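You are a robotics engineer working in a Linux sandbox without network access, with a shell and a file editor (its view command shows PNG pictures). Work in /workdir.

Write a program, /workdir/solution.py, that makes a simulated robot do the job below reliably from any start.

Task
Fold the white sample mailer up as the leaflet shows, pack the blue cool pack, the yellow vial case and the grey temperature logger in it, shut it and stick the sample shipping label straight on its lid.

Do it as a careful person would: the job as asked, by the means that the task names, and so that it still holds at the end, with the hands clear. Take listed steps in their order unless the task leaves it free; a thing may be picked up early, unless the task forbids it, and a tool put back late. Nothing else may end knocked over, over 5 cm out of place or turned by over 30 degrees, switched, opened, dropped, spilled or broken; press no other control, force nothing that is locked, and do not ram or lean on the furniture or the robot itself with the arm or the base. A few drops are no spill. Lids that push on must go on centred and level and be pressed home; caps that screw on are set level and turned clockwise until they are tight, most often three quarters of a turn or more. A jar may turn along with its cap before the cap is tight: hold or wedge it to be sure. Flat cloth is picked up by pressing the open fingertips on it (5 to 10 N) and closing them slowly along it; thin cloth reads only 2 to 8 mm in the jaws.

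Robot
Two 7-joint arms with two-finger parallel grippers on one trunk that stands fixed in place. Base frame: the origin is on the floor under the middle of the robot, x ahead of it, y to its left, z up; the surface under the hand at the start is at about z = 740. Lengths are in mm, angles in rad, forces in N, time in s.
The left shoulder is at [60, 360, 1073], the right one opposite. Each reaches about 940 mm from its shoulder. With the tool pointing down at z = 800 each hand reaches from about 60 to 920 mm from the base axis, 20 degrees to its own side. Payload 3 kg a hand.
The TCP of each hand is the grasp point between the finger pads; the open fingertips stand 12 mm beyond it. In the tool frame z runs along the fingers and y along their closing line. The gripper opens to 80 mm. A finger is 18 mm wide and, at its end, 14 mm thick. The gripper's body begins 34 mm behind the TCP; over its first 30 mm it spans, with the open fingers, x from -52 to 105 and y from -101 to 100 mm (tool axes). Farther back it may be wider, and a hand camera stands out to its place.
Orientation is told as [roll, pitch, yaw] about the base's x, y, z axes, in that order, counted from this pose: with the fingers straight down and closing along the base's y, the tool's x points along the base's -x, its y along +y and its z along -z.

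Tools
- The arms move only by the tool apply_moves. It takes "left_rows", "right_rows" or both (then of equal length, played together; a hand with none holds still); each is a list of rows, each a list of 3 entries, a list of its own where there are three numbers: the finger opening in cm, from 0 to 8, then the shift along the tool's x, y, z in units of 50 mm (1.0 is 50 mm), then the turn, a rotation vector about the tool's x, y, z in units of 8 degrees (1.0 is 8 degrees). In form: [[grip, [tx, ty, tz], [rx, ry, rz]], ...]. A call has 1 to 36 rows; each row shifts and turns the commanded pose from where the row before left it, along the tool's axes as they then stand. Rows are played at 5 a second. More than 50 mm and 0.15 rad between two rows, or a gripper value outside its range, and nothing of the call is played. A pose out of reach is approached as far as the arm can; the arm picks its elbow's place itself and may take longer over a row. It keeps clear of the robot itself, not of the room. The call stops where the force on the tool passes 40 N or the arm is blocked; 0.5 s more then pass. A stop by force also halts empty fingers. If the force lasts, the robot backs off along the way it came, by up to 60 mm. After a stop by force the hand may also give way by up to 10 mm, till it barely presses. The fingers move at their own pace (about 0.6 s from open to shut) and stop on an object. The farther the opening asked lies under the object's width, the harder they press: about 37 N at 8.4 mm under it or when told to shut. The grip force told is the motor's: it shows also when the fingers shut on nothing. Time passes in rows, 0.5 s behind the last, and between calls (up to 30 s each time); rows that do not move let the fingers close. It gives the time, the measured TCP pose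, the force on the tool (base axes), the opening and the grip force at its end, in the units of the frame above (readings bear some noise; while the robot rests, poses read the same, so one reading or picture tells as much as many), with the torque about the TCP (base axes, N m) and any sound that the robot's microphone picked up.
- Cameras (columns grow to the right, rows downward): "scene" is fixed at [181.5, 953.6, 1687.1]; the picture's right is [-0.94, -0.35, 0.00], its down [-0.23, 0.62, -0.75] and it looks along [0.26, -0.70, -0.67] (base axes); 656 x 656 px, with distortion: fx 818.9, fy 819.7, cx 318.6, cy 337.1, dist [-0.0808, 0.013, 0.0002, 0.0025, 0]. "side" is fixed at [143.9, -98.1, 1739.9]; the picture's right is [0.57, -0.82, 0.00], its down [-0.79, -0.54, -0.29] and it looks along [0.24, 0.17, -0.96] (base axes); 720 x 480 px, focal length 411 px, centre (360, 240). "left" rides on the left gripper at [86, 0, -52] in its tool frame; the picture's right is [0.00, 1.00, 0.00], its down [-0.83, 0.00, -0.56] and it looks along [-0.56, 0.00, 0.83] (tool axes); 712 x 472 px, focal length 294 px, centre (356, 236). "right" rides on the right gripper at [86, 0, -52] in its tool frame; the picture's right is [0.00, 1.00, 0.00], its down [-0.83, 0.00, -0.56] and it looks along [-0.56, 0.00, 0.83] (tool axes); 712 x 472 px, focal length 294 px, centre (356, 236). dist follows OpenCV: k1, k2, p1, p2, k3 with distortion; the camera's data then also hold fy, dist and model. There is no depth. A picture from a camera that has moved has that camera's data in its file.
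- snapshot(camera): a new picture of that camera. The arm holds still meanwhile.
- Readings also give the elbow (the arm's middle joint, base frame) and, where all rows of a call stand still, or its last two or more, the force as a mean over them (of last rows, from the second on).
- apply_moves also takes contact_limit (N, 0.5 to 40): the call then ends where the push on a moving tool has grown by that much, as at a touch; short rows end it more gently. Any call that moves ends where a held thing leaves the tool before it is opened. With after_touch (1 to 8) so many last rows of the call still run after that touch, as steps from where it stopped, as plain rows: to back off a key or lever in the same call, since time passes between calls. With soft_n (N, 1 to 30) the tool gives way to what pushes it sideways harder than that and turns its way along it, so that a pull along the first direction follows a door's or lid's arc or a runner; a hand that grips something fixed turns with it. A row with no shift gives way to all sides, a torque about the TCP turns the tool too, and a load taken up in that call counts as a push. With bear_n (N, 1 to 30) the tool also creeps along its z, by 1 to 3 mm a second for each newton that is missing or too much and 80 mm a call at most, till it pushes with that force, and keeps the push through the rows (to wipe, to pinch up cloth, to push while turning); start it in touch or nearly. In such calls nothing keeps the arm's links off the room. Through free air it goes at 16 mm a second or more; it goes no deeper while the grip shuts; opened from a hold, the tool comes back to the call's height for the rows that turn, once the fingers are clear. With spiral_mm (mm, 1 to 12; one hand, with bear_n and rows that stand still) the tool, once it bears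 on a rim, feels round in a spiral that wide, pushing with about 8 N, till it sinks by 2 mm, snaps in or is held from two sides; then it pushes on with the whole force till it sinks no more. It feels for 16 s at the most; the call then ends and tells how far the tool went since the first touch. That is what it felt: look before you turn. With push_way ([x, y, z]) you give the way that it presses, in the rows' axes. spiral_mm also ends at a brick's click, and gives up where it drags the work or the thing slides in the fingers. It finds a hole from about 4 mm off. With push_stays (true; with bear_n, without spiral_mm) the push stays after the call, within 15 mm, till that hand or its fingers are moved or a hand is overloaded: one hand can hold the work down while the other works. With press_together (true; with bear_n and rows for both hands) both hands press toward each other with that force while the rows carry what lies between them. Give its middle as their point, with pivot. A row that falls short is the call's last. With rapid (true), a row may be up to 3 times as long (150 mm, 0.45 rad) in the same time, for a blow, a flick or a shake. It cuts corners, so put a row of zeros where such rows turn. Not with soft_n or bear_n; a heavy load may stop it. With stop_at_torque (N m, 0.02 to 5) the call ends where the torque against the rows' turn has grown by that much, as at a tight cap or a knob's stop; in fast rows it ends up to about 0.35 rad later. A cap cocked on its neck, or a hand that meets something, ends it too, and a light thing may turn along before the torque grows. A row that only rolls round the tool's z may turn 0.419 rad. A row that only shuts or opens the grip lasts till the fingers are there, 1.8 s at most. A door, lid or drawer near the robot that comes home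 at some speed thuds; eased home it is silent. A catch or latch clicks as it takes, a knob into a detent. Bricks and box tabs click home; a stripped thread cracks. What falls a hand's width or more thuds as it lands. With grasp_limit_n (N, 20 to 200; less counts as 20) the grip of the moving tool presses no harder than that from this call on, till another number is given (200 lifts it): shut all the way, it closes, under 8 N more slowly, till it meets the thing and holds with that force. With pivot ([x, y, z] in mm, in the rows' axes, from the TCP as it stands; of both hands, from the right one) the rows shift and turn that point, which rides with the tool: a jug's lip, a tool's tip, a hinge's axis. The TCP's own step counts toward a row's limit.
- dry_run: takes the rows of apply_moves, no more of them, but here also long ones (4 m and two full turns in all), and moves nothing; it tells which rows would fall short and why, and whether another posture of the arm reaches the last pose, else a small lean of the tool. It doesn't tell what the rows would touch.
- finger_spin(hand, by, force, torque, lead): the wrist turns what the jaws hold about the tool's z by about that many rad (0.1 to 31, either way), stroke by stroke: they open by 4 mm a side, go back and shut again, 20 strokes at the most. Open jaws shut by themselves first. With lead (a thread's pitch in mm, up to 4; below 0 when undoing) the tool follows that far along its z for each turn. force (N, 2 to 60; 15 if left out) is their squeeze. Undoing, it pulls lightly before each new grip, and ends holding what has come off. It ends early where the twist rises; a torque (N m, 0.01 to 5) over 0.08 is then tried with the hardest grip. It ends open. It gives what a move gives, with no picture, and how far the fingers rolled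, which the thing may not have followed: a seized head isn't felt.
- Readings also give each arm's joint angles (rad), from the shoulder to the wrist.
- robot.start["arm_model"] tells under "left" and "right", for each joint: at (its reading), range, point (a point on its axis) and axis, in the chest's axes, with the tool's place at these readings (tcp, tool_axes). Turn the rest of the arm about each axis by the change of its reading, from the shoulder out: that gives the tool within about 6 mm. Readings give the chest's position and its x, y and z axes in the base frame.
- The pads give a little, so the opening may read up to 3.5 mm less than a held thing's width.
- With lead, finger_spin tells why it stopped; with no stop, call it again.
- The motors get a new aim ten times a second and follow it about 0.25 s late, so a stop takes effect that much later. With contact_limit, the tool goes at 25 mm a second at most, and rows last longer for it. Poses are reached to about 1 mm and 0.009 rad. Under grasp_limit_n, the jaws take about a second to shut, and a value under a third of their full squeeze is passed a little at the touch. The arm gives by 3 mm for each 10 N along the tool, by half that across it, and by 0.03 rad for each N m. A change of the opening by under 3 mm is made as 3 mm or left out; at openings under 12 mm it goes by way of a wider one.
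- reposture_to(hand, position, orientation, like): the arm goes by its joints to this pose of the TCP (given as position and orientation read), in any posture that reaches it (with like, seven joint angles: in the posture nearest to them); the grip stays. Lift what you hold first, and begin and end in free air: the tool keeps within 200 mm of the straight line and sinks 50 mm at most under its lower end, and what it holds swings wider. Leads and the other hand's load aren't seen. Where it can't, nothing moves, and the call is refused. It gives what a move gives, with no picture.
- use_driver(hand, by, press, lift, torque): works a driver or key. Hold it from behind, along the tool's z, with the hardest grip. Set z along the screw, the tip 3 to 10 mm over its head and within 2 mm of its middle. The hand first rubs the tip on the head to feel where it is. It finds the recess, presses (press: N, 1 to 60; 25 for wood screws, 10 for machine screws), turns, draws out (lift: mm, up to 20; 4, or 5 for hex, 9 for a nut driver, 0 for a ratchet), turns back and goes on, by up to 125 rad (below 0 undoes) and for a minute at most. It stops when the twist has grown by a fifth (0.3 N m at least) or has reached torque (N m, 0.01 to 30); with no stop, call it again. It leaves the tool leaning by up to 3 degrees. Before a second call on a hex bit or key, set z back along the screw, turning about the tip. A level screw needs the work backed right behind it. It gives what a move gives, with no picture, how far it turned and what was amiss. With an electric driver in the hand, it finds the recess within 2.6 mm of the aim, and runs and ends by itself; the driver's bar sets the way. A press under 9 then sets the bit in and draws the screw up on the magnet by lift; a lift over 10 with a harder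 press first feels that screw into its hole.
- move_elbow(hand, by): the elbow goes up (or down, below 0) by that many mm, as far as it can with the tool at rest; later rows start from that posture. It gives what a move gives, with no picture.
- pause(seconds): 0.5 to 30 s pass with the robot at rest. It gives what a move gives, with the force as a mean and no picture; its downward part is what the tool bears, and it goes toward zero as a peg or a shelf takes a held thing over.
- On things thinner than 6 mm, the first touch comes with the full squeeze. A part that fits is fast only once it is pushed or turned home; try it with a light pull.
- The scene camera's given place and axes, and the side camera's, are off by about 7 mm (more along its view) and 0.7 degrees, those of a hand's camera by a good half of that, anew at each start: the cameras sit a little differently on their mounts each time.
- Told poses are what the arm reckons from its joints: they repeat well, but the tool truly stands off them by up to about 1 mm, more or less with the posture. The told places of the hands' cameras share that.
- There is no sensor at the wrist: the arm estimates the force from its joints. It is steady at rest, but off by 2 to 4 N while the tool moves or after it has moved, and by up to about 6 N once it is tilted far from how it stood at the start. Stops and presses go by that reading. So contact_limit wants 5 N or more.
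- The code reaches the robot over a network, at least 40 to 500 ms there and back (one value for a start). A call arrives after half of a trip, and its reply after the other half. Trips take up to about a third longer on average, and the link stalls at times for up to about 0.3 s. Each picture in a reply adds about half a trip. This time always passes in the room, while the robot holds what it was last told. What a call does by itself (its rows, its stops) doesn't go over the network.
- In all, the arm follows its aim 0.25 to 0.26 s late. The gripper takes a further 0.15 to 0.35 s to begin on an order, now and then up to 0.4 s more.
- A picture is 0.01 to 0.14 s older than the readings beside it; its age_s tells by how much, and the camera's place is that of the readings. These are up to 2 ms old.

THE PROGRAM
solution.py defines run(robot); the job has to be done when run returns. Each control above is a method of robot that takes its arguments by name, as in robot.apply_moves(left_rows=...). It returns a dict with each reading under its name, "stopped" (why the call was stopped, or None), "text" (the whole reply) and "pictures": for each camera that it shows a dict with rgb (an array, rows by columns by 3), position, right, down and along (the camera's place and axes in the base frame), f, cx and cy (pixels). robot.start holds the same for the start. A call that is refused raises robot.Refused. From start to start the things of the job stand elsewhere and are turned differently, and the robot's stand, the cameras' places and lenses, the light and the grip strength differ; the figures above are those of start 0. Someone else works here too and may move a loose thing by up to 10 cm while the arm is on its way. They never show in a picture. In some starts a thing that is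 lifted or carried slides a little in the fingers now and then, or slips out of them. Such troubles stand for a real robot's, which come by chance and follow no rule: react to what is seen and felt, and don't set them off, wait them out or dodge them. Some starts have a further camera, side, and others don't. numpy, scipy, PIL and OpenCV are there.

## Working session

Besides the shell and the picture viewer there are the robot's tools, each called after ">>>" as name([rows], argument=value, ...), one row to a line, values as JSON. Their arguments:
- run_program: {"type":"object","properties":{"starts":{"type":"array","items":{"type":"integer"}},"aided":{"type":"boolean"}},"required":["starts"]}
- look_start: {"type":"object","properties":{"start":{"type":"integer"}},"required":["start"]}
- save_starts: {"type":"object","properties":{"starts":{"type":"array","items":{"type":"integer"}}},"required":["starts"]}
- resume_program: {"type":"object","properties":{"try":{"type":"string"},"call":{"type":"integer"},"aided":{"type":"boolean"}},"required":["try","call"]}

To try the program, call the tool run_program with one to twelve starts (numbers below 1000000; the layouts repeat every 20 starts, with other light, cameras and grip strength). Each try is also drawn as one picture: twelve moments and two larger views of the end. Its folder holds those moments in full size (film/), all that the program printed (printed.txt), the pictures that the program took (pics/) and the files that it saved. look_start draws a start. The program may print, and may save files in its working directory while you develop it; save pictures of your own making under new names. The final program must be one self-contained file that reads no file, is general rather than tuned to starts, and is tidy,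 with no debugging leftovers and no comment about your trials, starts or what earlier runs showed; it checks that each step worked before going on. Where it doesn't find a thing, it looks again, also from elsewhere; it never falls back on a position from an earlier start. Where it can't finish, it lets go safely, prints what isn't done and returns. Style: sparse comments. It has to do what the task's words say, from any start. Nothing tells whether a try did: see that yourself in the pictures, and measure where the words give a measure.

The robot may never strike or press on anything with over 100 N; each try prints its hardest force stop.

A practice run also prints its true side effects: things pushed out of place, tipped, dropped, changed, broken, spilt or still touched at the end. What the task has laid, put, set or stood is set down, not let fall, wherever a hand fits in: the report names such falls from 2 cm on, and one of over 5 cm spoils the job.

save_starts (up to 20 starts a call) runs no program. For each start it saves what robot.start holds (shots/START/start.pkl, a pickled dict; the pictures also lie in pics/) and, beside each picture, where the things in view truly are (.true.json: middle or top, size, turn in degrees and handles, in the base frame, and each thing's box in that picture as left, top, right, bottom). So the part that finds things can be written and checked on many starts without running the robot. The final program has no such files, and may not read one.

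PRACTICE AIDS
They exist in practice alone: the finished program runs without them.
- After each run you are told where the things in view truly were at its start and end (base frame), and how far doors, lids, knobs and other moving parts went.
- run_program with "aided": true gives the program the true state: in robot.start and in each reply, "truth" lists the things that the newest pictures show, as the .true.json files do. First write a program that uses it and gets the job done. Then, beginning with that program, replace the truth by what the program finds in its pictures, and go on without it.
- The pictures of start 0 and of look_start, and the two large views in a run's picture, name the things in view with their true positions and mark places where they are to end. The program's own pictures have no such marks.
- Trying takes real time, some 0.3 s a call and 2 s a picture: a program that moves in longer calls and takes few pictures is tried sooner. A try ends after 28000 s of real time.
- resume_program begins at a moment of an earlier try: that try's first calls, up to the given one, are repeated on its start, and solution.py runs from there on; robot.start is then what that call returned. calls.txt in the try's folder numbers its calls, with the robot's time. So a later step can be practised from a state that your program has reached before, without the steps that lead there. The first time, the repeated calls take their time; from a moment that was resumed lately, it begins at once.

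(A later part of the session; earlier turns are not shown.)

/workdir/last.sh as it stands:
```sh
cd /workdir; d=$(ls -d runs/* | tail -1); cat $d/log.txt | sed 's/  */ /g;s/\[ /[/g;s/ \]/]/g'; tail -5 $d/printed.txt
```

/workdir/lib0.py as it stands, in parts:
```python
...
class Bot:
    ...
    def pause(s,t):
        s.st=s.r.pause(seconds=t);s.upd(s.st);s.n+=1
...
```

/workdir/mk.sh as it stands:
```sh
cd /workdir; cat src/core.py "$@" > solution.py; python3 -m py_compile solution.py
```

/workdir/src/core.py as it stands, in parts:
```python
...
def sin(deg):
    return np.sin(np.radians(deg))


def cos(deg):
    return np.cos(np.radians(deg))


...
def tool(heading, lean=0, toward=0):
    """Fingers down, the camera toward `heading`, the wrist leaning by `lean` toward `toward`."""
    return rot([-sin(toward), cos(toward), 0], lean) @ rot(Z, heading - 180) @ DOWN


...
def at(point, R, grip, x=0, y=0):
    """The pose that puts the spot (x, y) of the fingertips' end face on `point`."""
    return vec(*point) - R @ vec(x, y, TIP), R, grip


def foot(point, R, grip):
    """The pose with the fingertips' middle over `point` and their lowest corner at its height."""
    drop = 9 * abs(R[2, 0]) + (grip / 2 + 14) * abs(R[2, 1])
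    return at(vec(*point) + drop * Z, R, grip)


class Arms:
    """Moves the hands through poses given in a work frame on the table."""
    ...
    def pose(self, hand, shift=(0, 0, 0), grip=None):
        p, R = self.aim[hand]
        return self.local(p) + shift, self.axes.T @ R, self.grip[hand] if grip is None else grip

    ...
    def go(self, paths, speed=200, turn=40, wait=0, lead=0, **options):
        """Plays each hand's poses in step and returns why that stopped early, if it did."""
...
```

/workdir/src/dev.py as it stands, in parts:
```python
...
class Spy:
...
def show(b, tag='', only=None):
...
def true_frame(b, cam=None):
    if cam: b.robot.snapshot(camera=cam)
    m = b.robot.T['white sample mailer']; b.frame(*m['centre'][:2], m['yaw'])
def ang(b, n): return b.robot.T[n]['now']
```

```bash
cd /workdir; ./last.sh
```

```text
[1 t=4] l[-48.6 0.8 129.6] e[0.1 0.8 0.9] F[-1 1 -3] g60 r[68.6 -140.2 129.2] e[-0.1 -0.2 0.5] F[0 0 0] g0 | box [0. 0. 1.] y0.0 t0 
[3 t=8] l[-13.6 -4.6 17.9] e[0.1 0.4 0.8] F[0 3 1] g60 | box [0. 0. 1.] y0.0 t0 
[4 t=9 hold] l[-13.7 -4.6 17.6] e[0. 0.4 9.1] F[-2 -4 21] g60 | box [0. 0. 1.] y0.0 t0 
[7 t=13] l[-13.7 -4.5 17.6] e[-0. 0.5 9.1] F[-2 -4 22] g60 r[19.2 -127.4 16.1] e[0.5 -0.4 0.4] F[0 1 0] g0 | box [0. 0. 1.] y0.0 t0 
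[8 t=17] l[-15.3 -0.9 17.7] e[-1.6 4.1 9.2] F[-2 6 17] g60 r[18.9 -116.2 35.5] e[0.2 -4.7 -1.6] F[2 -10 -2] g0 | box [-2.5 5.5 1.] y1.0 t0 fw=20
[9 t=18] l[-15.3 -0.9 17.7] e[-1.6 4.1 9.2] F[-2 5 18] g60 r[18.7 -129.8 18.5] e[0. 0.2 0.4] F[0 1 2] g0 | box [-2.5 5.5 1.] y1.0 t0 fw=4
[11 t=21] l[-13.4 -6. 17.8] e[-2.1 4.3 9.3] F[-2 6 17] g59 r[19.2 -124.5 15.] e[0.5 -5. -0.7] F[0 -13 6] g0 | box [-0.5 1.9 1.] y1.0 t0 fw=3
[12 t=23] l[-13.4 -6. 17.7] e[-2.1 4.3 9.2] F[-2 6 17] g59 r[19.2 -122. 24.8] e[0.5 -3.5 -0.3] F[1 -9 0] g0 | box [-0.5 1.9 1.] y1.0 t0 fw=13
[13 t=24] l[-13.4 -6. 17.7] e[-2.1 4.3 9.2] F[-2 6 16] g59 r[19.1 -119.8 30.7] e[0.4 -5.3 -1.4] F[4 -11 0] g0 | box [-0.5 1.9 1.] y1.0 t0 fw=19
[14 t=25] l[-13.8 -5.3 17.8] e[-2.5 5. 9.3] F[-2 7 17] g59 r[19.4 -115.2 38.] e[0.7 -5.7 -1.1] F[3 -10 2] g0 | box [-0.7 2.9 1.] y1.0 t0 fw=27
[15 t=27] l[-14.3 -4. 17.9] e[-2.9 6.4 9.4] F[0 11 16] g60 r[19.4 -109.6 43.9] e[0.7 -6.1 -3.2] F[3 -14 -2] g0 | box [-2.4 5.6 1.] y2.0 t0 fw=34
[16 t=28 rest] l[-14.4 -5. 17.4] e[-3. 5.3 8.9] F[-2 8 16] g60 r[18.8 -138.8 34.8] e[0.1 0.2 -0.3] F[-1 1 1] g0 | box [-2.2 4.6 1.] y2.0 t0 fw=12
[18 t=30] l[-11. -12.4 67.7] e[-0.8 0.2 -0.8] F[0 2 -2] g60 r[65.7 -144.3 127.9] e[0.4 0.8 -0.8] F[-3 0 0] g0 | box [0. 0. 2.] y0.0 t0 fw=12
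[22 t=39] l[-179.7 -0.1 17.6] e[-0.5 -0.1 1.] F[-1 0 2] g76 | box [0. 0. 2.] y0.0 t0 fw=12
[23 t=40 hold] l[-179.7 -0.1 17.1] e[-0.5 -0.1 9.] F[-1 -8 22] g76 | box [0. 0. 2.] y0.0 t0 fw=12
[24 t=45] l[-179.6 0.1 17.1] e[-0.4 0.1 9.] F[-2 -8 23] g76 r[-30.8 -123.2 15.6] e[-0.8 -0.2 -1.] F[-1 1 2] g0 | box [0. 0. 2.] y0.0 t0 fw=12
[25 t=48 90] l[-180.3 4.2 17.2] e[-1.1 4.2 9.1] F[1 2 17] g76 r[-30.2 -70.3 55.5] e[-0.2 -1.3 -0.6] F[-1 -5 2] g0 | box [-3. 18.8 2.] y4.0 t0 fw=70
[26 t=50 rest] l[-180.2 4.1 17.2] e[-1. 4.1 9.1] F[0 2 17] g76 r[-29.7 -112.4 28.5] e[0.3 0.2 -0.7] F[1 2 1] g0 | box [-2.8 17.8 2.] y4.0 t0 fw=34
[27 t=52 90] l[-180.4 4.4 17.2] e[-1.1 4.4 9.1] F[0 3 17] g76 r[-30.3 -70.6 55.5] e[-0.3 -1.6 -0.6] F[-1 -4 0] g0 | box [-3. 18.8 2.] y4.0 t0 fw=69
[28 t=55 rest] l[-180.3 4.2 17.2] e[-1.1 4.2 9.1] F[0 3 17] g76 r[-29.3 -112.8 28.6] e[0.7 -0.1 -0.6] F[2 0 2] g0 | box [-3. 18.8 2.] y4.0 t0 fw=35
[29 t=57 90] l[-180.4 4.4 17.2] e[-1.1 4.4 9.1] F[0 4 17] g76 r[-30.5 -70.3 55.9] e[-0.5 -1.3 -0.2] F[0 -6 6] g0 | box [-3.2 19.8 2.] y4.0 t0 fw=69
[30 t=78 held] l[-180.4 4.4 17.2] e[-1.1 4.4 9.1] F[0 4 17] g76 r[-30.5 -70.3 55.9] e[-0.5 -1.3 -0.2] F[0 -6 6] g0 | box [-3.2 19.8 2.] y4.0 t0 fw=70
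[31 t=80 rest] l[-180.3 4.3 17.2] e[-1.1 4.3 9.1] F[0 3 17] g76 r[-29.8 -112.9 28.1] e[0.2 -0.2 -1.1] F[0 1 2] g0 | box [-3. 18.8 2.] y4.0 t0 fw=39
[32 t=83 120] l[-180.4 4.4 17.2] e[-1.1 4.4 9.1] F[0 3 17] g76 r[-29.1 -47.7 50.1] e[0.9 -0.9 -0.8] F[0 -3 4] g0 | box [-3.2 19.8 2.] y4.0 t0 fw=95
[33 t=86 rest] l[-180.3 4.3 17.2] e[-1.1 4.3 9.1] F[0 3 17] g76 r[-29.1 -112.5 28.4] e[0.9 0.2 -0.8] F[0 1 2] g0 | box [-3.2 19.8 2.] y4.0 t0 fw=47
[34 t=88 120] l[-180.3 4.3 17.2] e[-1.1 4.3 9.1] F[0 3 18] g76 r[-29.3 -47.6 50.1] e[0.7 -0.8 -0.8] F[0 -3 1] g0 | box [-3.2 19.8 2.] y4.0 t0 fw=96
[35 t=109 held] l[-180.3 4.3 17.2] e[-1.1 4.3 9.1] F[0 3 18] g76 r[-29.3 -47.6 50.1] e[0.7 -0.8 -0.8] F[0 -3 1] g0 | box [-3.2 19.8 2.] y4.0 t0 fw=96
[36 t=112 rest] l[-180.3 4.3 17.2] e[-1.1 4.3 9.1] F[0 3 17] g76 r[-29.3 -112.6 29.] e[0.7 0.1 -0.2] F[-1 1 2] g0 | box [-3.2 19.8 2.] y4.0 t0 fw=56
[37 t=115 150] l[-180.3 4.2 17.2] e[-1.1 4.2 9.1] F[0 3 17] g76 r[-30.9 -29.2 38.3] e[-0.9 1. 3.] F[-2 0 8] g0 | box [-3.2 19.8 2.] y4.0 t0 fw=132
[38 t=118 rest] l[-180.3 4.2 17.2] e[-1.1 4.2 9.1] F[0 3 17] g76 r[-29.5 -98.7 43.] e[0.5 0.3 -0.2] F[1 1 2] g0 | box [-3.2 19.8 2.] y4.0 t0 fw=67
[39 t=122 160] l[-180.3 4.2 17.2] e[-1.1 4.2 9.1] F[0 4 16] g76 r[-30.7 -26.7 34.2] e[-0.7 -0. 5.7] F[3 -3 15] g0 | box [-3.2 19.8 2.] y4.0 t0 fw=139 lfe=-4 rfe=-4
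[40 t=125 rest] l[-180.3 4.2 17.2] e[-1.1 4.2 9.1] F[0 3 17] g76 r[-29.6 -98.9 42.6] e[0.4 0.1 -0.6] F[0 1 2] g0 | box [-3. 18.8 2.] y4.0 t0 fw=74 low=-1
[41 t=128 170] l[-180.3 4.2 17.2] e[-1.1 4.2 9.1] F[0 4 15] g76 r[-30.9 -25.1 33.] e[-0.9 -0.6 11.8] F[7 -12 28] g0 | box [-3.2 19.8 1.] y4.0 t0 fw=142 lfe=-8 rfe=-8
[42 t=132 rest] l[-180.3 4.2 17.2] e[-1.1 4.2 9.1] F[0 3 17] g76 r[-29.9 -98.8 42.9] e[0.1 0.3 -0.3] F[1 2 3] g0 | box [-3. 18.8 2.] y4.0 t0 fw=78
 ! 43 stopped in row 15 (right hand): the force on the tool passed its limit at 47 N 
[43 t=135 178] r[-31.4 -23.9 35.3] e[0. 0. 0.] F[1 -1 8] g0 | box [-5. 23.5 1.] y4.0 t0 fw=136 lfe=-1 rfe=-1
 ! 44 stopped in row 3 (right hand): the force on the tool passed its limit at 44 N 
[44 t=136 rest] r[-32.6 -20.5 34.7] e[0. 0. 0.] F[0 -1 9] g0 | box [-5.8 27.4 1.] y4.0 t0 fw=136 lfe=-1 rfe=-1
[45 t=141 178] r[-30.7 -23. 23.4] e[-0.7 0.6 8.3] F[5 -4 24] g0 | box [-8.7 36. 2.] y6.0 t0 fw=138 lfe=-3 rfe=-3
[46 t=152 held] r[-30.7 -23. 23.4] e[-0.7 0.6 8.3] F[5 -4 24] g0 | box [-8.7 36. 2.] y6.0 t0 fw=140 lfe=-7 rfe=-7
[47 t=156 rest] r[-29.1 -100.2 40.8] e[0.9 -1.2 -2.4] F[-1 1 0] g0 | box [-9.3 38.9 2.] y7.0 t0 fw=82
[48 t=176] r[-29.1 -100.2 40.8] e[0.9 -1.2 -2.4] F[-1 1 0] g0 | box [-9.3 38.9 2.] y7.0 t0 fw=82
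```

```bash
cd /workdir; sed -n 22,28p runs/018_start15/calls.txt | cut -c1-200; cat > e4.py <<'E'

def run(robot):
    b=Arms(Spy(robot));true_frame(b);show(b)
    R=tool(-90,10,-90);P=lambda v,z:at((-40,v,z),R,0,x=-9)
    def arc(a0,a1):
        w=[]
        for a in np.linspace(a0,a1,int(abs(a1-a0)/10)+2):
            if a<85: w.append(P(-56.5-57*cos(a)-1.5*sin(a)+0.17*14,max(6,57*sin(a)-14)))
            else: w.append(P(-56.5-44*cos(a)-1.5*sin(a),1.5+44*sin(a)-1.5*cos(a)))
        return w
    a0=30
    for a,t in ((95,0),(95,10),(95,20),(95,30),(95,60),(95,120),(125,0),(125,30)):
        b.go({'right':arc(a0,a)},80,wait=1);show(b,a)
        t0=_time.time()
        while t>0: b.robot.pause(seconds=min(t,30));t-=30
        a0=45
        b.go({'right':arc(a,a0)},80,wait=1);show(b,f'   rest {_time.time()-t0:.0f}')
    # unfold: pull back from the inside
    b.go({'right':[P(-110,90),P(0,90),P(0,45)]});
    for v in (-45,-60,-75):
        b.go({'right':P(v,45)},60);show(b,'unf')
        b.go({'right':P(0,45)},60);show(b,'  rest')
E
./mk.sh src/dev.py e4.py
```

```text
22 38.7 s apply_moves
23 40.3 s apply_moves
24 45.4 s apply_moves
25 48.0 s apply_moves
26 50.2 s apply_moves
27 52.5 s apply_moves
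28 54.7 s apply_moves
```

>>> resume_program(try="018_start15", call=26, aided=true)

```text
start 15: the program ran to its end; ended at 373 s after 33 calls; force stops 0; side effects: wm box front is still touched; wm box left inner is still touched; picture: runs/019_start15/film.png
truly, at the start (base frame, mm): white sample mailer middle [542.0, -59.0, 741.0], turned -105.0 degrees; blue cool pack middle [492.0, 252.0, 748.0], turned -171.0 degrees; white sample mailer inside top [546.0, -60.0, 743.0], turned -105.0 degrees; yellow vial case middle [753.0, 144.0, 749.0], turned 7.0 degrees; grey temperature logger middle [512.0, -347.0, 748.0], turned 4.0 degrees; sample shipping label middle [775.0, -297.0, 815.0], turned -116.0 degrees; white sample mailer left front ear middle [490.0, 74.0, 741.0], turned to -0.0 degrees (shut 90.0, open 0.0); white sample mailer right inner wall middle [494.0, -239.0, 741.0], turned to 0.0 degrees (shut 90.0, open 0.0); white sample mailer left inner wall middle [590.0, 122.0, 741.0], turned to 0.0 degrees (shut 90.0, open 0.0); white sample mailer right wall top middle [502.0, -208.0, 741.0], turned to 0.0 degrees (shut 90.0, open 0.0); white sample mailer left wall top middle [582.0, 91.0, 741.0], turned to 0.0 degrees (shut 90.0, open 0.0); white sample mailer right outer wall middle [511.0, -177.0, 741.0], turned to -0.0 degrees (shut 90.0, open 0.0); white sample mailer left outer wall middle [574.0, 60.0, 741.0], turned to -0.0 degrees (shut 90.0, open 0.0); white sample mailer right back ear middle [594.0, -191.0, 741.0], turned to 0.0 degrees (shut 90.0, open 0.0); white sample mailer right front ear middle [431.0, -148.0, 741.0], turned to -0.0 degrees (shut 90.0, open 0.0); white sample mailer right lid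 wing middle [680.0, -202.0, 741.0], turned to 0.0 degrees (shut 90.0, open 0.0)
truly, at the end (base frame, mm): white sample mailer middle [570.0, -58.0, 742.0], turned -98.0 degrees; blue cool pack middle [492.0, 252.0, 748.0], turned -171.0 degrees; white sample mailer inside top [574.0, -58.0, 743.0], turned -98.0 degrees; yellow vial case middle [753.0, 144.0, 749.0], turned 7.0 degrees; grey temperature logger middle [512.0, -347.0, 748.0], turned 4.0 degrees; sample shipping label middle [775.0, -297.0, 815.0], turned -116.0 degrees; white sample mailer left inner wall middle [596.0, 127.0, 741.0], turned to 0.2 degrees (shut 90.0, open 0.0); white sample mailer left wall top middle [591.0, 96.0, 741.0], turned to -0.2 degrees (shut 90.0, open 0.0); white sample mailer left outer wall middle [587.0, 64.0, 742.0], turned to 0.0 degrees (shut 90.0, open 0.0); white sample mailer front wall middle [534.0, -53.0, 761.0], turned to 136.3 degrees (shut 90.0, open 0.0); white sample mailer left front ear middle [549.0, 61.0, 761.0], turned to -1.7 degrees (shut 90.0, open 0.0); white sample mailer left back ear middle [669.0, 44.0, 742.0], turned to 0.8 degrees (shut 90.0, open 0.0); white sample mailer back wall middle [655.0, -70.0, 742.0], turned to -0.0 degrees (shut 90.0, open 0.0); white sample mailer right front ear middle [517.0, -166.0, 761.0], turned to -1.7 degrees (shut 90.0, open 0.0); white sample mailer right outer wall middle [553.0, -179.0, 742.0], turned to -0.0 degrees (shut 90.0, open 0.0); white sample mailer left lid wing middle [753.0, 21.0, 742.0], turned to 0.8 degrees (shut 90.0, open 0.0)
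truly, parts that move: white sample mailer left front ear turns from 90 (shut) to 0 (open) degrees: -0 at the start, -1.7 to -0 on the way, -1.7 at the end; white sample mailer right inner wall turns from 90 (shut) to 0 (open) degrees: 0 at the start, 0 to 0 on the way, -0 at the end; white sample mailer left inner wall turns from 90 (shut) to 0 (open) degrees: 0 at the start, 0 to 0.3 on the way, 0.2 at the end; white sample mailer right wall top turns from 90 (shut) to 0 (open) degrees: 0 at the start, 0 to 0 on the way, -0 at the end; white sample mailer left wall top turns from 90 (shut) to 0 (open) degrees: 0 at the start, -0.2 to 0.3 on the way, -0.2 at the end; white sample mailer right outer wall turns from 90 (shut) to 0 (open) degrees: -0 at the start, -0 to 0.2 on the way, -0 at the end; white sample mailer left outer wall turns from 90 (shut) to 0 (open) degrees: -0 at the start, -0.7 to 0.1 on the way, 0 at the end; white sample mailer right back ear turns from 90 (shut) to 0 (open) degrees: 0 at the start, 0 to 0 on the way, 0 at the end
```

```bash
cd /workdir; ./last.sh
```

```text
[0 t=50] l[-177.8 -1.5 17.1] e[0. 0. 0.] F[1 2 17] g76 r[-36. -128. 28.6] e[0. 0. 0.] F[1 1 1] g0 | box [0. 0. 2.] y0.0 t0 fw=34
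[1 t=53 95] l[-177.9 -1.5 17.1] e[-0.1 -0. 0.] F[1 2 17] g76 r[-40.5 -66.2 56.] e[-0.5 -1. -0.] F[1 -3 0] g0 | box [0. 0. 2.] y0.0 t0 fw=93
[2 t=55 rest 4] l[-177.9 -1.5 17.1] e[-0.1 -0. 0.] F[1 2 17] g76 r[-39.6 -106.5 36.5] e[0.4 -0.1 -0.4] F[1 1 2] g0 | box [0. 0. 2.] y0.0 t0 fw=46
[3 t=57 95] l[-177.9 -1.5 17.1] e[-0.1 -0. 0.] F[1 2 17] g76 r[-40.1 -65.6 56.6] e[-0.1 -0.5 0.6] F[1 -3 3] g0 | box [0. 0. 2.] y0.0 t0 fw=94
[5 t=70 rest 18] l[-177.9 -1.5 17.1] e[-0.1 -0. 0.] F[1 2 17] g76 r[-39.7 -106.3 36.7] e[0.3 0.2 -0.2] F[1 1 1] g0 | box [0. 0. 2.] y0.0 t0 fw=54
[6 t=72 95] l[-177.9 -1.5 17.1] e[-0.1 -0. 0.] F[1 2 17] g76 r[-40.1 -65.5 56.1] e[-0.1 -0.4 0.1] F[2 -4 1] g0 | box [0. 0. 2.] y0.0 t0 fw=94
[8 t=95 rest 31] l[-177.9 -1.6 17.1] e[-0.1 -0.1 0.] F[0 2 17] g76 r[-40.2 -106.6 36.8] e[-0.2 -0.1 -0.1] F[0 1 4] g0 | box [0. 0. 2.] y0.0 t0 fw=54
[9 t=97 95] l[-177.9 -1.6 17.1] e[-0.1 -0.1 0.] F[1 2 17] g76 r[-39.9 -65.8 56.4] e[0.1 -0.6 0.4] F[1 -3 2] g0 | box [0. 0. 2.] y0.0 t0 fw=94
[11 t=130 rest 45] l[-177.9 -1.6 17.1] e[-0.1 -0.1 0.] F[0 2 17] g76 r[-39.7 -106.6 36.7] e[0.3 -0.1 -0.2] F[0 0 1] g0 | box [0. 0. 2.] y0.0 t0 fw=54
[12 t=132 95] l[-177.9 -1.6 17.1] e[-0.1 -0.1 0.] F[0 2 17] g76 r[-39.6 -65.8 56.2] e[0.4 -0.6 0.2] F[0 -2 3] g0 | box [0. 0. 2.] y0.0 t0 fw=94
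[15 t=196 rest 85] l[-178. -1.7 17.1] e[-0.2 -0.2 0.] F[1 2 17] g76 r[-39.7 -106.8 36.7] e[0.3 -0.3 -0.2] F[-1 2 1] g0 | box [0. 0. 2.] y0.0 t0 fw=54
[16 t=198 95] l[-178. -1.7 17.1] e[-0.2 -0.2 0.] F[0 2 17] g76 r[-39.8 -65.2 56.7] e[0.2 -0. 0.7] F[1 -3 0] g0 | box [0. 0. 2.] y0.0 t0 fw=94
[21 t=323 rest 159] l[-178. -1.7 17.1] e[-0.2 -0.2 0.] F[0 1 17] g76 r[-39.5 -106.4 36.9] e[0.5 0.1 0.] F[1 1 4] g0 | box [-0.1 1. 2.] y0.0 t0 fw=54
[22 t=326 125] l[-178. -1.7 17.1] e[-0.2 -0.2 0.] F[0 2 17] g76 r[-40.2 -44.3 50.] e[-0.2 -0.8 1.] F[-2 -2 3] g0 | box [-0.1 1. 2.] y0.0 t0 fw=122
[23 t=329 rest 4] l[-178. -1.7 17.1] e[-0.2 -0.2 0.] F[0 1 18] g76 r[-40. -106.6 37.2] e[0. -0.1 0.3] F[1 3 1] g0 | box [-0.1 1. 2.] y0.0 t0 fw=62
[24 t=332 125] l[-178. -1.7 17.1] e[-0.2 -0.2 0.] F[0 2 17] g76 r[-40.4 -44.3 49.4] e[-0.4 -0.8 0.4] F[1 -2 4] g0 | box [-0.1 1. 2.] y0.0 t0 fw=123
[26 t=365 rest 40] l[-178.1 -1.8 17.1] e[-0.3 -0.3 0.] F[0 1 18] g76 r[-40. -106.6 36.7] e[0. -0.1 -0.2] F[2 3 1] g0 | box [-0.1 1. 2.] y0.0 t0 fw=72
 ! 27 right hand OOR: row 3 (row 3: the arm would meet the other arm; short by 26.0 mm and 0.0 rad)
 ! 28 right hand OOR: row 2 (row 2: the arm would meet the other arm; short by 12.0 mm and 0.0 rad)
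[28 t=367 unf] l[-178.1 -1.8 17.1] e[-0.3 -0.3 0.] F[0 1 18] g76 r[-39.2 -101.6 92.9] e[0. 0. 0.] F[1 1 3] g0 | box [-0.1 1. 2.] y0.0 t0 fw=72
 ! 29 right hand OOR: row 1 (row 1: the arm would meet the other arm; short by 11.0 mm and 0.0 rad)
[29 t=368 rest] l[-178.1 -1.8 17.1] e[-0.3 -0.3 0.] F[1 1 17] g76 r[-39.2 -101.6 93.] e[0. 0. 0.] F[1 1 2] g0 | box [-0.1 1. 2.] y0.0 t0 fw=72
 ! 30 right hand OOR: row 1 (row 1: the arm would meet the other arm; short by 10.0 mm and 0.0 rad)
[30 t=369 unf] l[-178.1 -1.8 17.1] e[-0.3 -0.3 0.] F[0 1 17] g76 r[-39.2 -101.6 92.9] e[0. 0. 0.] F[1 1 3] g0 | box [-0.1 1. 2.] y0.0 t0 fw=72
 ! 31 right hand OOR: row 1 (row 1: the arm would meet the other arm; short by 11.0 mm and 0.0 rad)
[31 t=370 rest] l[-178.1 -1.8 17.1] e[-0.3 -0.3 0.] F[0 1 18] g76 r[-39.2 -101.6 92.9] e[0. 0. 0.] F[1 1 2] g0 | box [-0.1 1. 2.] y0.0 t0 fw=72
[32 t=371 unf] l[-178.1 -1.8 17.1] e[-0.3 -0.3 0.] F[0 1 18] g76 r[-40.3 -86.6 55.6] e[-0.3 -0.6 0.] F[-1 0 2] g0 | box [-0.1 1. 2.] y0.0 t0 fw=72
[33 t=373 rest] l[-178.1 -1.8 17.1] e[-0.3 -0.3 0.] F[0 1 18] g76 r[-40.7 -10.9 55.9] e[-0.7 0.1 0.3] F[-1 -4 3] g0 | box [-0.1 1. 2.] y0.0 t0 fw=136 lfe=-2 rfe=-2
```

```bash
cd /workdir; cat > f1.py <<'E'

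SIDE={'right':1,'left':-1}
def other(h): return 'left' if h=='right' else 'right'
def stool(h,heading,lean=0,toward=0):
    return tool(heading,lean,toward) if h=='right' else tool(180-heading,lean,180-toward)
def hold(b,h,q,R,g,n=22,high=90):
    b.go({h:[foot((*q,high),R,g),foot((*q,7),R,g)]})
    b.go({h:foot((*q,2),R,g)},6)
    b.go({h:foot((*q,3-n/2.3),R,g)},10);show(b,'hold')
def unhold(b,h,z=110):
    p=b.pose(h)[0][2]
    b.go({h:b.pose(h,(0,0,14))},20);b.go({h:b.pose(h,(0,0,z-p-14))})
def park(b,h):
    b.go({h:at((SIDE[h]*260,-40,200),tool(-90),b.grip[h])})
def lid_lift(b):
    R=tool(-90);P=lambda v,z:at((0,v,z),R,0,x=9)
    b.go({'left':at((0,-5,120),R,60),'right':P(280,120)})
    hold(b,'left',(0,-5),R,60)
    b.go({'right':P(280,6)});b.go({'right':[P(280,0.3),P(276,0.3)]},8);show(b)
    E=lambda a,push,low:P(56.5+219*cos(a)-push,max(0.3,219*sin(a)-low))
    b.go({'right':[E(0,6,0),E(3,6,0)]},12);show(b)
    b.go({'right':[E(8,6,0),E(14,5,0),E(20,4,0)]},25);show(b)
    b.robot.pause(seconds=4)
    b.go({'right':[E(14,2,0),E(8,0,0),E(3,-6,0),P(280,3)]},60);show(b,'rest')
    a0=ang(b,'back wall')
    b.go({'right':[P(56.5+219*cos(a0)-4,3)]},12);show(b)
    low=219*sin(a0)-3
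    for a in (10,20,30,40,50):
        b.go({'right':[E(a-4,4,low),E(a,4,low)]},50);show(b,a)
    b.go({'right':[E(a,0,low+3) for a in (40,30,20,15)]+[P(285,50)]},100);show(b,'rest')
    b.go({'right':P(285,200)});park(b,'right')
def front_lift(b):
    RL=tool(-90);R=tool(0,25,0)
    P=lambda v,z:foot((42,v-54,z),R,80)
    b.go({'right':[P(-120,100),P(-120,6)]});true_frame(b,'right')
    b.go({'right':[P(-118,0.3),P(-113,0.3)]},8);show(b)
    b.go({'right':[P(-113.5+v,z) for v,z in ((10,0.3),(11,10),(13,17),(15,21))]},12);show(b)
    b.robot.pause(seconds=3)
    b.go({'right':[P(-116,21),P(-116,3)]},40);show(b);true_frame(b)
    b.go({'right':P(-114,0.5)},10)
    for v,z in ((8,0.5),(9,10),(13,17),(18,24),(25,33),(32,40),(42,46)):
        b.go({'right':P(-113.5+v,z)},15);show(b)
    b.go({'right':[P(-90,36),P(-110,26),P(-125,26),P(-125,120)]},80);show(b,'rest')
def run(robot):
    b=Arms(Spy(robot));true_frame(b)
    lid_lift(b);true_frame(b,'left')
    front_lift(b)
    unhold(b,'left');park(b,'right');true_frame(b,'left');show(b)
E
./mk.sh src/dev.py f1.py
```

```text
(no output)
```

>>> run_program(starts=[15], aided=true)

```text
start 15: the program ran to its end; ended at 95 s after 41 calls; force stops 1, the hardest at 40 N; side effects: none; picture: runs/020_start15/film.png
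truly, at the start (base frame, mm): white sample mailer middle [542.0, -59.0, 741.0], turned -105.0 degrees; blue cool pack middle [492.0, 252.0, 748.0], turned -171.0 degrees; white sample mailer inside top [546.0, -60.0, 743.0], turned -105.0 degrees; yellow vial case middle [753.0, 144.0, 749.0], turned 7.0 degrees; grey temperature logger middle [512.0, -347.0, 748.0], turned 4.0 degrees; sample shipping label middle [775.0, -297.0, 815.0], turned -116.0 degrees; white sample mailer left front ear middle [490.0, 74.0, 741.0], turned to -0.0 degrees (shut 90.0, open 0.0); white sample mailer right inner wall middle [494.0, -239.0, 741.0], turned to 0.0 degrees (shut 90.0, open 0.0); white sample mailer left inner wall middle [590.0, 122.0, 741.0], turned to 0.0 degrees (shut 90.0, open 0.0); white sample mailer right wall top middle [502.0, -208.0, 741.0], turned to 0.0 degrees (shut 90.0, open 0.0); white sample mailer left wall top middle [582.0, 91.0, 741.0], turned to 0.0 degrees (shut 90.0, open 0.0); white sample mailer right outer wall middle [511.0, -177.0, 741.0], turned to -0.0 degrees (shut 90.0, open 0.0); white sample mailer left outer wall middle [574.0, 60.0, 741.0], turned to -0.0 degrees (shut 90.0, open 0.0); white sample mailer right back ear middle [594.0, -191.0, 741.0], turned to 0.0 degrees (shut 90.0, open 0.0); white sample mailer right front ear middle [431.0, -148.0, 741.0], turned to -0.0 degrees (shut 90.0, open 0.0); white sample mailer right lid wing middle [680.0, -202.0, 741.0], turned to 0.0 degrees (shut 90.0, open 0.0)
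truly, at the end (base frame, mm): white sample mailer middle [555.0, -61.0, 742.0], turned -104.0 degrees; blue cool pack middle [492.0, 252.0, 748.0], turned -171.0 degrees; white sample mailer inside top [559.0, -62.0, 743.0], turned -104.0 degrees; yellow vial case middle [753.0, 144.0, 749.0], turned 7.0 degrees; grey temperature logger middle [512.0, -347.0, 748.0], turned 4.0 degrees; sample shipping label middle [775.0, -297.0, 815.0], turned -116.0 degrees; white sample mailer front wall middle [473.0, -40.0, 742.0], turned to 0.0 degrees (shut 90.0, open 0.0); white sample mailer back wall middle [638.0, -82.0, 742.0], turned to -0.0 degrees (shut 90.0, open 0.0); white sample mailer right outer wall middle [525.0, -180.0, 742.0], turned to 0.0 degrees (shut 90.0, open 0.0); white sample mailer left outer wall middle [585.0, 57.0, 742.0], turned to 0.0 degrees (shut 90.0, open 0.0); white sample mailer right front ear middle [445.0, -152.0, 742.0], turned to 0.0 degrees (shut 90.0, open 0.0); white sample mailer left front ear middle [502.0, 71.0, 742.0], turned to 0.0 degrees (shut 90.0, open 0.0); white sample mailer right back ear middle [608.0, -193.0, 742.0], turned to 0.0 degrees (shut 90.0, open 0.0); white sample mailer left back ear middle [665.0, 29.0, 742.0], turned to 0.0 degrees (shut 90.0, open 0.0); white sample mailer right wall top middle [517.0, -211.0, 742.0], turned to 0.0 degrees (shut 90.0, open 0.0); white sample mailer left wall top middle [593.0, 89.0, 742.0], turned to 0.0 degrees (shut 90.0, open 0.0)
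truly, parts that move: white sample mailer left front ear turns from 90 (shut) to 0 (open) degrees: -0 at the start, -0 to -0 on the way, 0 at the end; white sample mailer right inner wall turns from 90 (shut) to 0 (open) degrees: 0 at the start, 0 to 0 on the way, 0 at the end; white sample mailer left inner wall turns from 90 (shut) to 0 (open) degrees: 0 at the start, 0 to 0 on the way, 0 at the end; white sample mailer right wall top turns from 90 (shut) to 0 (open) degrees: 0 at the start, 0 to 0 on the way, 0 at the end; white sample mailer left wall top turns from 90 (shut) to 0 (open) degrees: 0 at the start, 0 to 0 on the way, 0 at the end; white sample mailer right outer wall turns from 90 (shut) to 0 (open) degrees: -0 at the start, -0 to -0 on the way, 0 at the end; white sample mailer left outer wall turns from 90 (shut) to 0 (open) degrees: -0 at the start, -0 to -0 on the way, 0 at the end; white sample mailer right back ear turns from 90 (shut) to 0 (open) degrees: 0 at the start, 0 to 0 on the way, 0 at the end
```

```bash
cd /workdir; ./last.sh
```

```text
[4 t=8 hold] l[-0.3 -4.2 15.1] e[-0.3 0.8 9.4] F[-2 -4 20] g60 | box [0. 0. 1.] y0.0 t0 
[6 t=11] l[-0.3 -4.2 15.1] e[-0.3 0.8 9.4] F[-2 -3 20] g60 r[-0.1 285.2 12.9] e[-0.1 0.2 0.3] F[-1 2 0] g0 | box [0. 0. 1.] y0.0 t0 
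 ! 7 stopped in row 4 (left hand): the force on the tool passed its limit at 40 N 
[7 t=12] r[0.7 284.5 14.8] e[0. 0. 0.] F[1 0 0] g0 | box [-0.2 -3.2 2.] y0.0 t0 
[8 t=16] r[0.5 267.7 87.] e[0.5 0.4 -0.2] F[1 2 0] g0 | box [-0.2 -3.2 2.] y0.0 t0 
[10 t=23 rest] r[0.6 289.1 15.1] e[0.6 0.1 -0.2] F[-1 0 1] g0 | box [-0.4 -2.2 2.] y0.0 t0 
[11 t=24] r[0.6 281. 14.8] e[0.6 0.5 -0.5] F[0 2 2] g0 | box [0.1 -4.1 2.] y0.0 t0 
[12 t=26 10] r[0.1 277.3 52.7] e[0.1 0.1 -0.6] F[0 1 0] g0 | box [0.1 -4.1 1.] y0.0 t0 
[13 t=28 20] r[0.7 267.2 89.5] e[0.7 -0.1 -0.7] F[0 0 2] g0 | box [0.1 -4.1 2.] y0.0 t0 
[14 t=29 30] r[0.3 251. 124.4] e[0.3 -0.1 -0.4] F[0 2 -2] g0 | box [0.1 -4.1 2.] y0.0 t0 
[15 t=31 40] r[0.4 229.2 156.2] e[0.4 -0.1 0.1] F[-1 2 1] g0 | box [0.1 -4.1 2.] y0.0 t0 
[16 t=33 50] r[0.1 201.9 182.2] e[0.1 -0.4 -0.9] F[0 1 0] g0 | box [0.1 -4.1 2.] y0.0 t0 
[17 t=35 rest] r[0.1 293.7 62.3] e[0.1 -0.3 0.] F[0 0 1] g0 | box [0.1 -4.1 2.] y0.0 t0 
 ! 21 right hand OOR: row 12 (row 12: the arm would meet the other arm; short by 12.0 mm and 0.07 rad)
[25 t=66] r[44. -170.3 14.7] e[-3.2 -3.3 -0.6] F[0 -3 6] g80 | box [0.4 2.2 2.] y0.0 t0 
[26 t=70] r[44.3 -154.8 33.9] e[-2.9 -2.3 -2.1] F[1 0 1] g80 | box [-0.4 9.2 2.] y0.0 t0 
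[28 t=75] r[43.6 -172.1 16.] e[-3.6 -2.1 -2.] F[0 0 2] g80 | box [-0.4 9.2 2.] y0.0 t0 
[30 t=78] r[44.1 -161.6 14.8] e[-3.1 -2.1 -0.7] F[1 -2 5] g80 | box [-0.6 6.1 2.] y1.0 t0 
[31 t=80] r[44.1 -160.3 23.9] e[-3.1 -1.8 -1.1] F[0 0 -1] g80 | box [-0.8 7. 2.] y1.0 t0 
[32 t=81] r[43.8 -156.5 30.9] e[-3.4 -2. -1.1] F[1 0 -2] g80 | box [-0.8 7. 1.] y1.0 t0 
[33 t=82] r[43.8 -150.9 37.3] e[-3.4 -1.4 -1.7] F[-1 0 0] g80 | box [-0.8 7. 1.] y1.0 t0 
[34 t=84] r[43.8 -145.2 46.5] e[-3.4 -2.7 -1.5] F[-1 0 0] g80 | box [-0.8 7. 2.] y1.0 t0 
[35 t=85] r[43.4 -142.7 48.8] e[-3.8 -7.2 -6.2] F[1 0 0] g80 | box [-0.8 7. 2.] y1.0 t0 
[36 t=86] r[43.5 -142.8 48.8] e[-3.7 -17.3 -12.2] F[1 0 -1] g80 | box [-0.8 7. 2.] y1.0 t0 
 ! 37 right hand OOR: row 8 (row 8: the arm would meet the other arm; short by 5.0 mm and 0.0 rad)
[37 t=89 rest] r[44. -195.9 70.2] e[0. 0. 0.] F[-1 0 0] g80 | box [-0.8 7. 2.] y1.0 t0 
[41 t=95] r[260.8 -52.2 212.5] e[0.8 -0.6 0.2] F[1 1 1] g80 | box [0. 0. 2.] y0.0 t0 
```

```bash
cd /workdir; python3 - <<'E'
s=open('f1.py').read()
a=s.index("def lid_lift")
s=s[:a]+'''def front_lift(b):
    RL=tool(0,45,180);R=tool(180,45,0)
    P=lambda v,z:foot((12,v-14,z),R,0)
    b.go({'left':at((-40,30,120),RL,80),'right':at((60,-140,120),R,0)})
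    hold(b,'left',(-5,30),RL,80,25)
    b.go({'right':[P(-120,100),P(-120,6)]});true_frame(b,'right')
    b.go({'right':[P(-118,0.3),P(-113,0.3)]},8);show(b)
    b.go({'right':[P(-113.5+v,z) for v,z in ((10,0.3),(11,10),(13,17),(15,21))]},12);show(b)
    b.robot.pause(seconds=3)
    b.go({'right':[P(-116,21),P(-116,3)]},40);show(b);true_frame(b)
    b.go({'right':P(-114,0.5)},10)
    for v,z in ((8,0.5),(9,10),(13,17),(18,24),(25,33),(32,40),(40,45)):
        b.go({'right':P(-113.5+v,z)},15);show(b)
    b.go({'right':[P(-90,36),P(-110,26),P(-125,26),P(-125,120)]},80);show(b,'rest')
    unhold(b,'left');park(b,'right')
def lid_lift(b):
    R=tool(-90);P=lambda v,z:at((0,v,z),R,0,x=9)
    RL=tool(180,22,180)
    b.go({'left':at((0,-10,120),RL,60),'right':P(280,120)});true_frame(b,'left')
    hold(b,'left',(0,-10),RL,60)
    b.go({'right':P(280,6)});b.go({'right':[P(280,0.3),P(276,0.3)]},8);show(b)
    E=lambda a,push,low:P(56.5+219*cos(a)-push,max(0.3,219*sin(a)-low))
    b.go({'right':[E(0,6,0),E(3,6,0)]},12);show(b)
    b.go({'right':[E(8,6,0),E(14,5,0),E(20,4,0)]},25);show(b)
    b.robot.pause(seconds=4)
    b.go({'right':[E(14,2,0),E(8,0,0),E(3,-6,0),P(280,3)]},60);show(b,'rest');true_frame(b)
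    a0=ang(b,'back wall')
    b.go({'right':[P(56.5+219*cos(a0)-4,3)]},12);show(b)
    low=219*sin(a0)-3
    for a in (10,20,30,40,50):
        b.go({'right':[E(a-4,4,low),E(a,4,low)]},50);show(b,a)
    b.go({'right':[E(a,0,low+3) for a in (40,30,20,15)]+[P(285,50)]},100);show(b,'rest')
    b.go({'right':P(285,200)});unhold(b,'left')
def run(robot):
    b=Arms(Spy(robot));true_frame(b)
    front_lift(b);lid_lift(b)
    true_frame(b,'left');show(b)
'''
open('f1.py','w').write(s)
E
./mk.sh src/dev.py f1.py
```

```text
(no output)
```

>>> run_program(starts=[15], aided=true)

```text
start 15: the program ran to its end; ended at 82 s after 44 calls; force stops 1, the hardest at 40 N; side effects: none; picture: runs/021_start15/film.png
truly, at the start (base frame, mm): white sample mailer middle [542.0, -59.0, 741.0], turned -105.0 degrees; blue cool pack middle [492.0, 252.0, 748.0], turned -171.0 degrees; white sample mailer inside top [546.0, -60.0, 743.0], turned -105.0 degrees; yellow vial case middle [753.0, 144.0, 749.0], turned 7.0 degrees; grey temperature logger middle [512.0, -347.0, 748.0], turned 4.0 degrees; sample shipping label middle [775.0, -297.0, 815.0], turned -116.0 degrees; white sample mailer left front ear middle [490.0, 74.0, 741.0], turned to -0.0 degrees (shut 90.0, open 0.0); white sample mailer right inner wall middle [494.0, -239.0, 741.0], turned to 0.0 degrees (shut 90.0, open 0.0); white sample mailer left inner wall middle [590.0, 122.0, 741.0], turned to 0.0 degrees (shut 90.0, open 0.0); white sample mailer right wall top middle [502.0, -208.0, 741.0], turned to 0.0 degrees (shut 90.0, open 0.0); white sample mailer left wall top middle [582.0, 91.0, 741.0], turned to 0.0 degrees (shut 90.0, open 0.0); white sample mailer right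 outer wall middle [511.0, -177.0, 741.0], turned to -0.0 degrees (shut 90.0, open 0.0); white sample mailer left outer wall middle [574.0, 60.0, 741.0], turned to -0.0 degrees (shut 90.0, open 0.0); white sample mailer right back ear middle [594.0, -191.0, 741.0], turned to 0.0 degrees (shut 90.0, open 0.0); white sample mailer right front ear middle [431.0, -148.0, 741.0], turned to -0.0 degrees (shut 90.0, open 0.0); white sample mailer right lid wing middle [680.0, -202.0, 741.0], turned to 0.0 degrees (shut 90.0, open 0.0)
truly, at the end (base frame, mm): white sample mailer middle [563.0, -59.0, 742.0], turned -101.0 degrees; blue cool pack middle [492.0, 252.0, 748.0], turned -171.0 degrees; white sample mailer inside top [567.0, -59.0, 743.0], turned -101.0 degrees; yellow vial case middle [753.0, 144.0, 749.0], turned 7.0 degrees; grey temperature logger middle [512.0, -347.0, 748.0], turned 4.0 degrees; sample shipping label middle [775.0, -297.0, 815.0], turned -116.0 degrees; white sample mailer tuck flap middle [808.0, -106.0, 742.0], turned to -0.0 degrees (shut 90.0, open 0.0); white sample mailer front wall middle [482.0, -43.0, 753.0], turned to 24.0 degrees (shut 90.0, open 0.0); white sample mailer lid middle [730.0, -91.0, 742.0], turned to 0.0 degrees (shut 90.0, open 0.0); white sample mailer back wall middle [647.0, -75.0, 742.0], turned to -0.0 degrees (shut 90.0, open 0.0); white sample mailer left outer wall middle [587.0, 62.0, 742.0], turned to 0.1 degrees (shut 90.0, open 0.0); mailer leaflet middle [962.0, -3.0, 873.0], turned -89.0 degrees; white sample mailer left front ear middle [505.0, 70.0, 753.0], turned to 0.0 degrees (shut 90.0, open 0.0); white sample mailer right lid wing middle [711.0, -193.0, 742.0], turned to 0.1 degrees (shut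 90.0, open 0.0); white sample mailer left lid wing middle [750.0, 10.0, 742.0], turned to 0.1 degrees (shut 90.0, open 0.0); white sample mailer right outer wall middle [540.0, -179.0, 742.0], turned to 0.0 degrees (shut 90.0, open 0.0)
truly, parts that move: white sample mailer left front ear turns from 90 (shut) to 0 (open) degrees: -0 at the start, -0 to -0 on the way, 0 at the end; white sample mailer right inner wall turns from 90 (shut) to 0 (open) degrees: 0 at the start, 0 to 0 on the way, 0 at the end; white sample mailer left inner wall turns from 90 (shut) to 0 (open) degrees: 0 at the start, 0 to 0 on the way, 0 at the end; white sample mailer right wall top turns from 90 (shut) to 0 (open) degrees: 0 at the start, 0 to 0 on the way, -0 at the end; white sample mailer left wall top turns from 90 (shut) to 0 (open) degrees: 0 at the start, 0 to 0 on the way, -0 at the end; white sample mailer right outer wall turns from 90 (shut) to 0 (open) degrees: -0 at the start, -0 to -0 on the way, 0 at the end; white sample mailer left outer wall turns from 90 (shut) to 0 (open) degrees: -0 at the start, -0 to 0.1 on the way, 0.1 at the end; white sample mailer right back ear turns from 90 (shut) to 0 (open) degrees: 0 at the start, 0 to 0.1 on the way, 0.1 at the end
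```

```bash
cd /workdir; ./last.sh
```

```text
[4 t=9 hold] l[-14.7 30.2 17.6] e[-1. 0.2 10.4] F[-2 -7 22] g80 | box [0. 0. 1.] y0.0 t0 
[7 t=13] l[-14.4 29.6 17.6] e[-1. 0.5 10.4] F[-1 -5 21] g80 r[21.5 -127.6 15.6] e[0.8 -0.6 0.2] F[0 -2 3] g0 | box [0. 0. 1.] y0.0 t0 
[8 t=17] l[-16.4 33.7 17.6] e[-2.9 4.7 10.4] F[0 5 18] g79 r[21.5 -116.5 34.3] e[0.8 -4. -1.8] F[1 -7 -4] g0 | box [-1.6 5.8 1.] y1.0 t0 fw=20
[10 t=23] l[-16.4 33.7 17.6] e[-2.9 4.7 10.4] F[0 5 18] g79 r[21. -129.8 18.1] e[0.3 0.2 0.] F[1 1 1] g0 | box [-1.6 5.8 1.] y1.0 t0 fw=6
[12 t=25] l[-14.7 28.6 17.7] e[-3.2 5.2 10.5] F[-1 5 16] g79 r[21.4 -124.9 15.1] e[0.7 -5.4 -0.5] F[4 -13 5] g0 | box [-0.2 1. 1.] y0.0 t0 fw=5
[13 t=27] l[-14.7 28.6 17.6] e[-3.2 5.2 10.4] F[-1 5 17] g79 r[21.2 -122.6 23.6] e[0.5 -4.1 -1.5] F[0 -9 2] g0 | box [-0.2 1. 1.] y0.0 t0 fw=13
[14 t=28] l[-14.7 28.6 17.6] e[-3.2 5.2 10.4] F[-1 5 18] g79 r[21.2 -119.6 31.1] e[0.5 -5.1 -1.] F[0 -12 3] g0 | box [-0.2 1. 1.] y0.0 t0 fw=21
 ! 15 stopped in row 3 (left hand): the force on the tool passed its limit at 40 N 
[15 t=29] r[21.2 -119.3 31.8] e[0. 0. 0.] F[2 0 -3] g0 | box [-1.2 4.9 2.] y1.0 t1 fw=18
[16 t=32] r[20.6 -103. 48.5] e[-0.1 -0.5 0.4] F[1 -5 -2] g0 | box [-2.9 11.6 3.] y2.0 t1 bw=1 fw=36
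[17 t=33] r[21.1 -95.6 55.6] e[0.4 -0.1 0.5] F[1 -5 -1] g0 | box [-3.1 12.6 3.] y2.0 t1 bw=1 fw=46
[18 t=34] l[-15.5 30.8 19.5] e[-4. 7.3 12.3] F[-1 7 2] g80 r[20.7 -87.5 60.6] e[-0. 0. 0.5] F[2 -5 0] g0 | box [-4.6 14.3 3.] y3.0 t1 bw=1 fw=54
[19 t=37 rest] r[21.2 -137.7 136.8] e[0.5 1.3 1.7] F[0 0 0] g0 | box [-3.4 13.6 1.] y3.0 t0 fw=24
[27 t=55 hold] l[-7. -4.4 18.2] e[-2.4 5.6 10.] F[0 1 0] g60 | box [0. 0. 2.] y0.0 t0 fw=24
 ! 28 right hand OOR: row 1 (row 1: the arm is stretched; short by 10.0 mm and 0.0 rad)
 ! 29 right hand OOR: row 7 (row 7: the arm is stretched; short by 3.0 mm and 0.0 rad)
[29 t=58] r[14.6 277.9 96.1] e[0. 0. 0.] F[1 1 3] g0 | box [0. 0. 2.] y0.0 t0 fw=24
 ! 30 right hand OOR: row 8 (row 8: the arm is stretched; short by 3.0 mm and 0.0 rad)
[30 t=60] r[12.9 276.3 80.7] e[0. 0. 0.] F[1 1 3] g0 | box [0. 0. 2.] y0.0 t0 fw=24
 ! 31 right hand OOR: row 3 (row 3: the arm is stretched; short by 6.0 mm and 0.0 rad)
[31 t=62] r[10.1 273.8 71.1] e[0. 0. 0.] F[0 1 1] g0 | box [0. 0. 2.] y0.0 t0 fw=24
 ! 33 right hand OOR: row 1 (row 1: the arm is stretched; short by 11.0 mm and 0.017 rad)
[33 t=67 rest] r[10.2 273.9 70.] e[0. 0. 0.] F[0 1 1] g0 | box [0. 0. 2.] y0.0 t0 fw=24
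 ! 34 right hand OOR: row 4 (row 4: the arm is stretched; short by 4.0 mm and 0.0 rad)
[34 t=68] r[10.4 272.1 63.9] e[0. 0. 0.] F[0 1 2] g0 | box [0. 0. 2.] y0.0 t0 fw=24
 ! 35 right hand OOR: row 1 (row 1: the arm is stretched; short by 8.0 mm and 0.0 rad)
[35 t=69 10] r[8.8 272.1 62.3] e[0. 0. 0.] F[0 1 3] g0 | box [0. 0. 2.] y0.0 t0 fw=24
 ! 36 right hand OOR: row 2 (row 2: the arm is stretched; short by 9.0 mm and 0.0 rad)
[36 t=70 20] r[6.3 270.3 68.4] e[0. 0. 0.] F[1 1 -1] g0 | box [0. 0. 2.] y0.0 t0 fw=24
[37 t=72 30] r[0.1 251.7 125.4] e[0.1 0.6 0.6] F[1 0 2] g0 | box [0. 0. 2.] y0.0 t0 fw=24
[38 t=74 40] r[-0.1 229.3 156.6] e[-0.1 0. 0.5] F[1 0 0] g0 | box [0. 0. 2.] y0.0 t0 fw=24
[39 t=76 50] r[-0.3 202.3 183.] e[-0.3 -0. -0.1] F[0 1 0] g0 | box [0. 0. 2.] y0.0 t0 fw=24
 ! 40 right hand OOR: row 7 (row 7: the arm is stretched; short by 4.0 mm and 0.0 rad)
[40 t=78 rest] r[0.3 268.3 90.] e[0. 0. 0.] F[-1 2 1] g0 | box [0. 0. 2.] y0.0 t0 fw=24
 ! 41 right hand OOR: row 1 (row 1: the arm is stretched; short by 21.0 mm and 0.0 rad)
[44 t=82] l[-7.7 -4.6 119.4] e[-3. 5.4 9.4] F[0 0 -3] g60 | box [0. 0. 2.] y0.0 t0 fw=24
```

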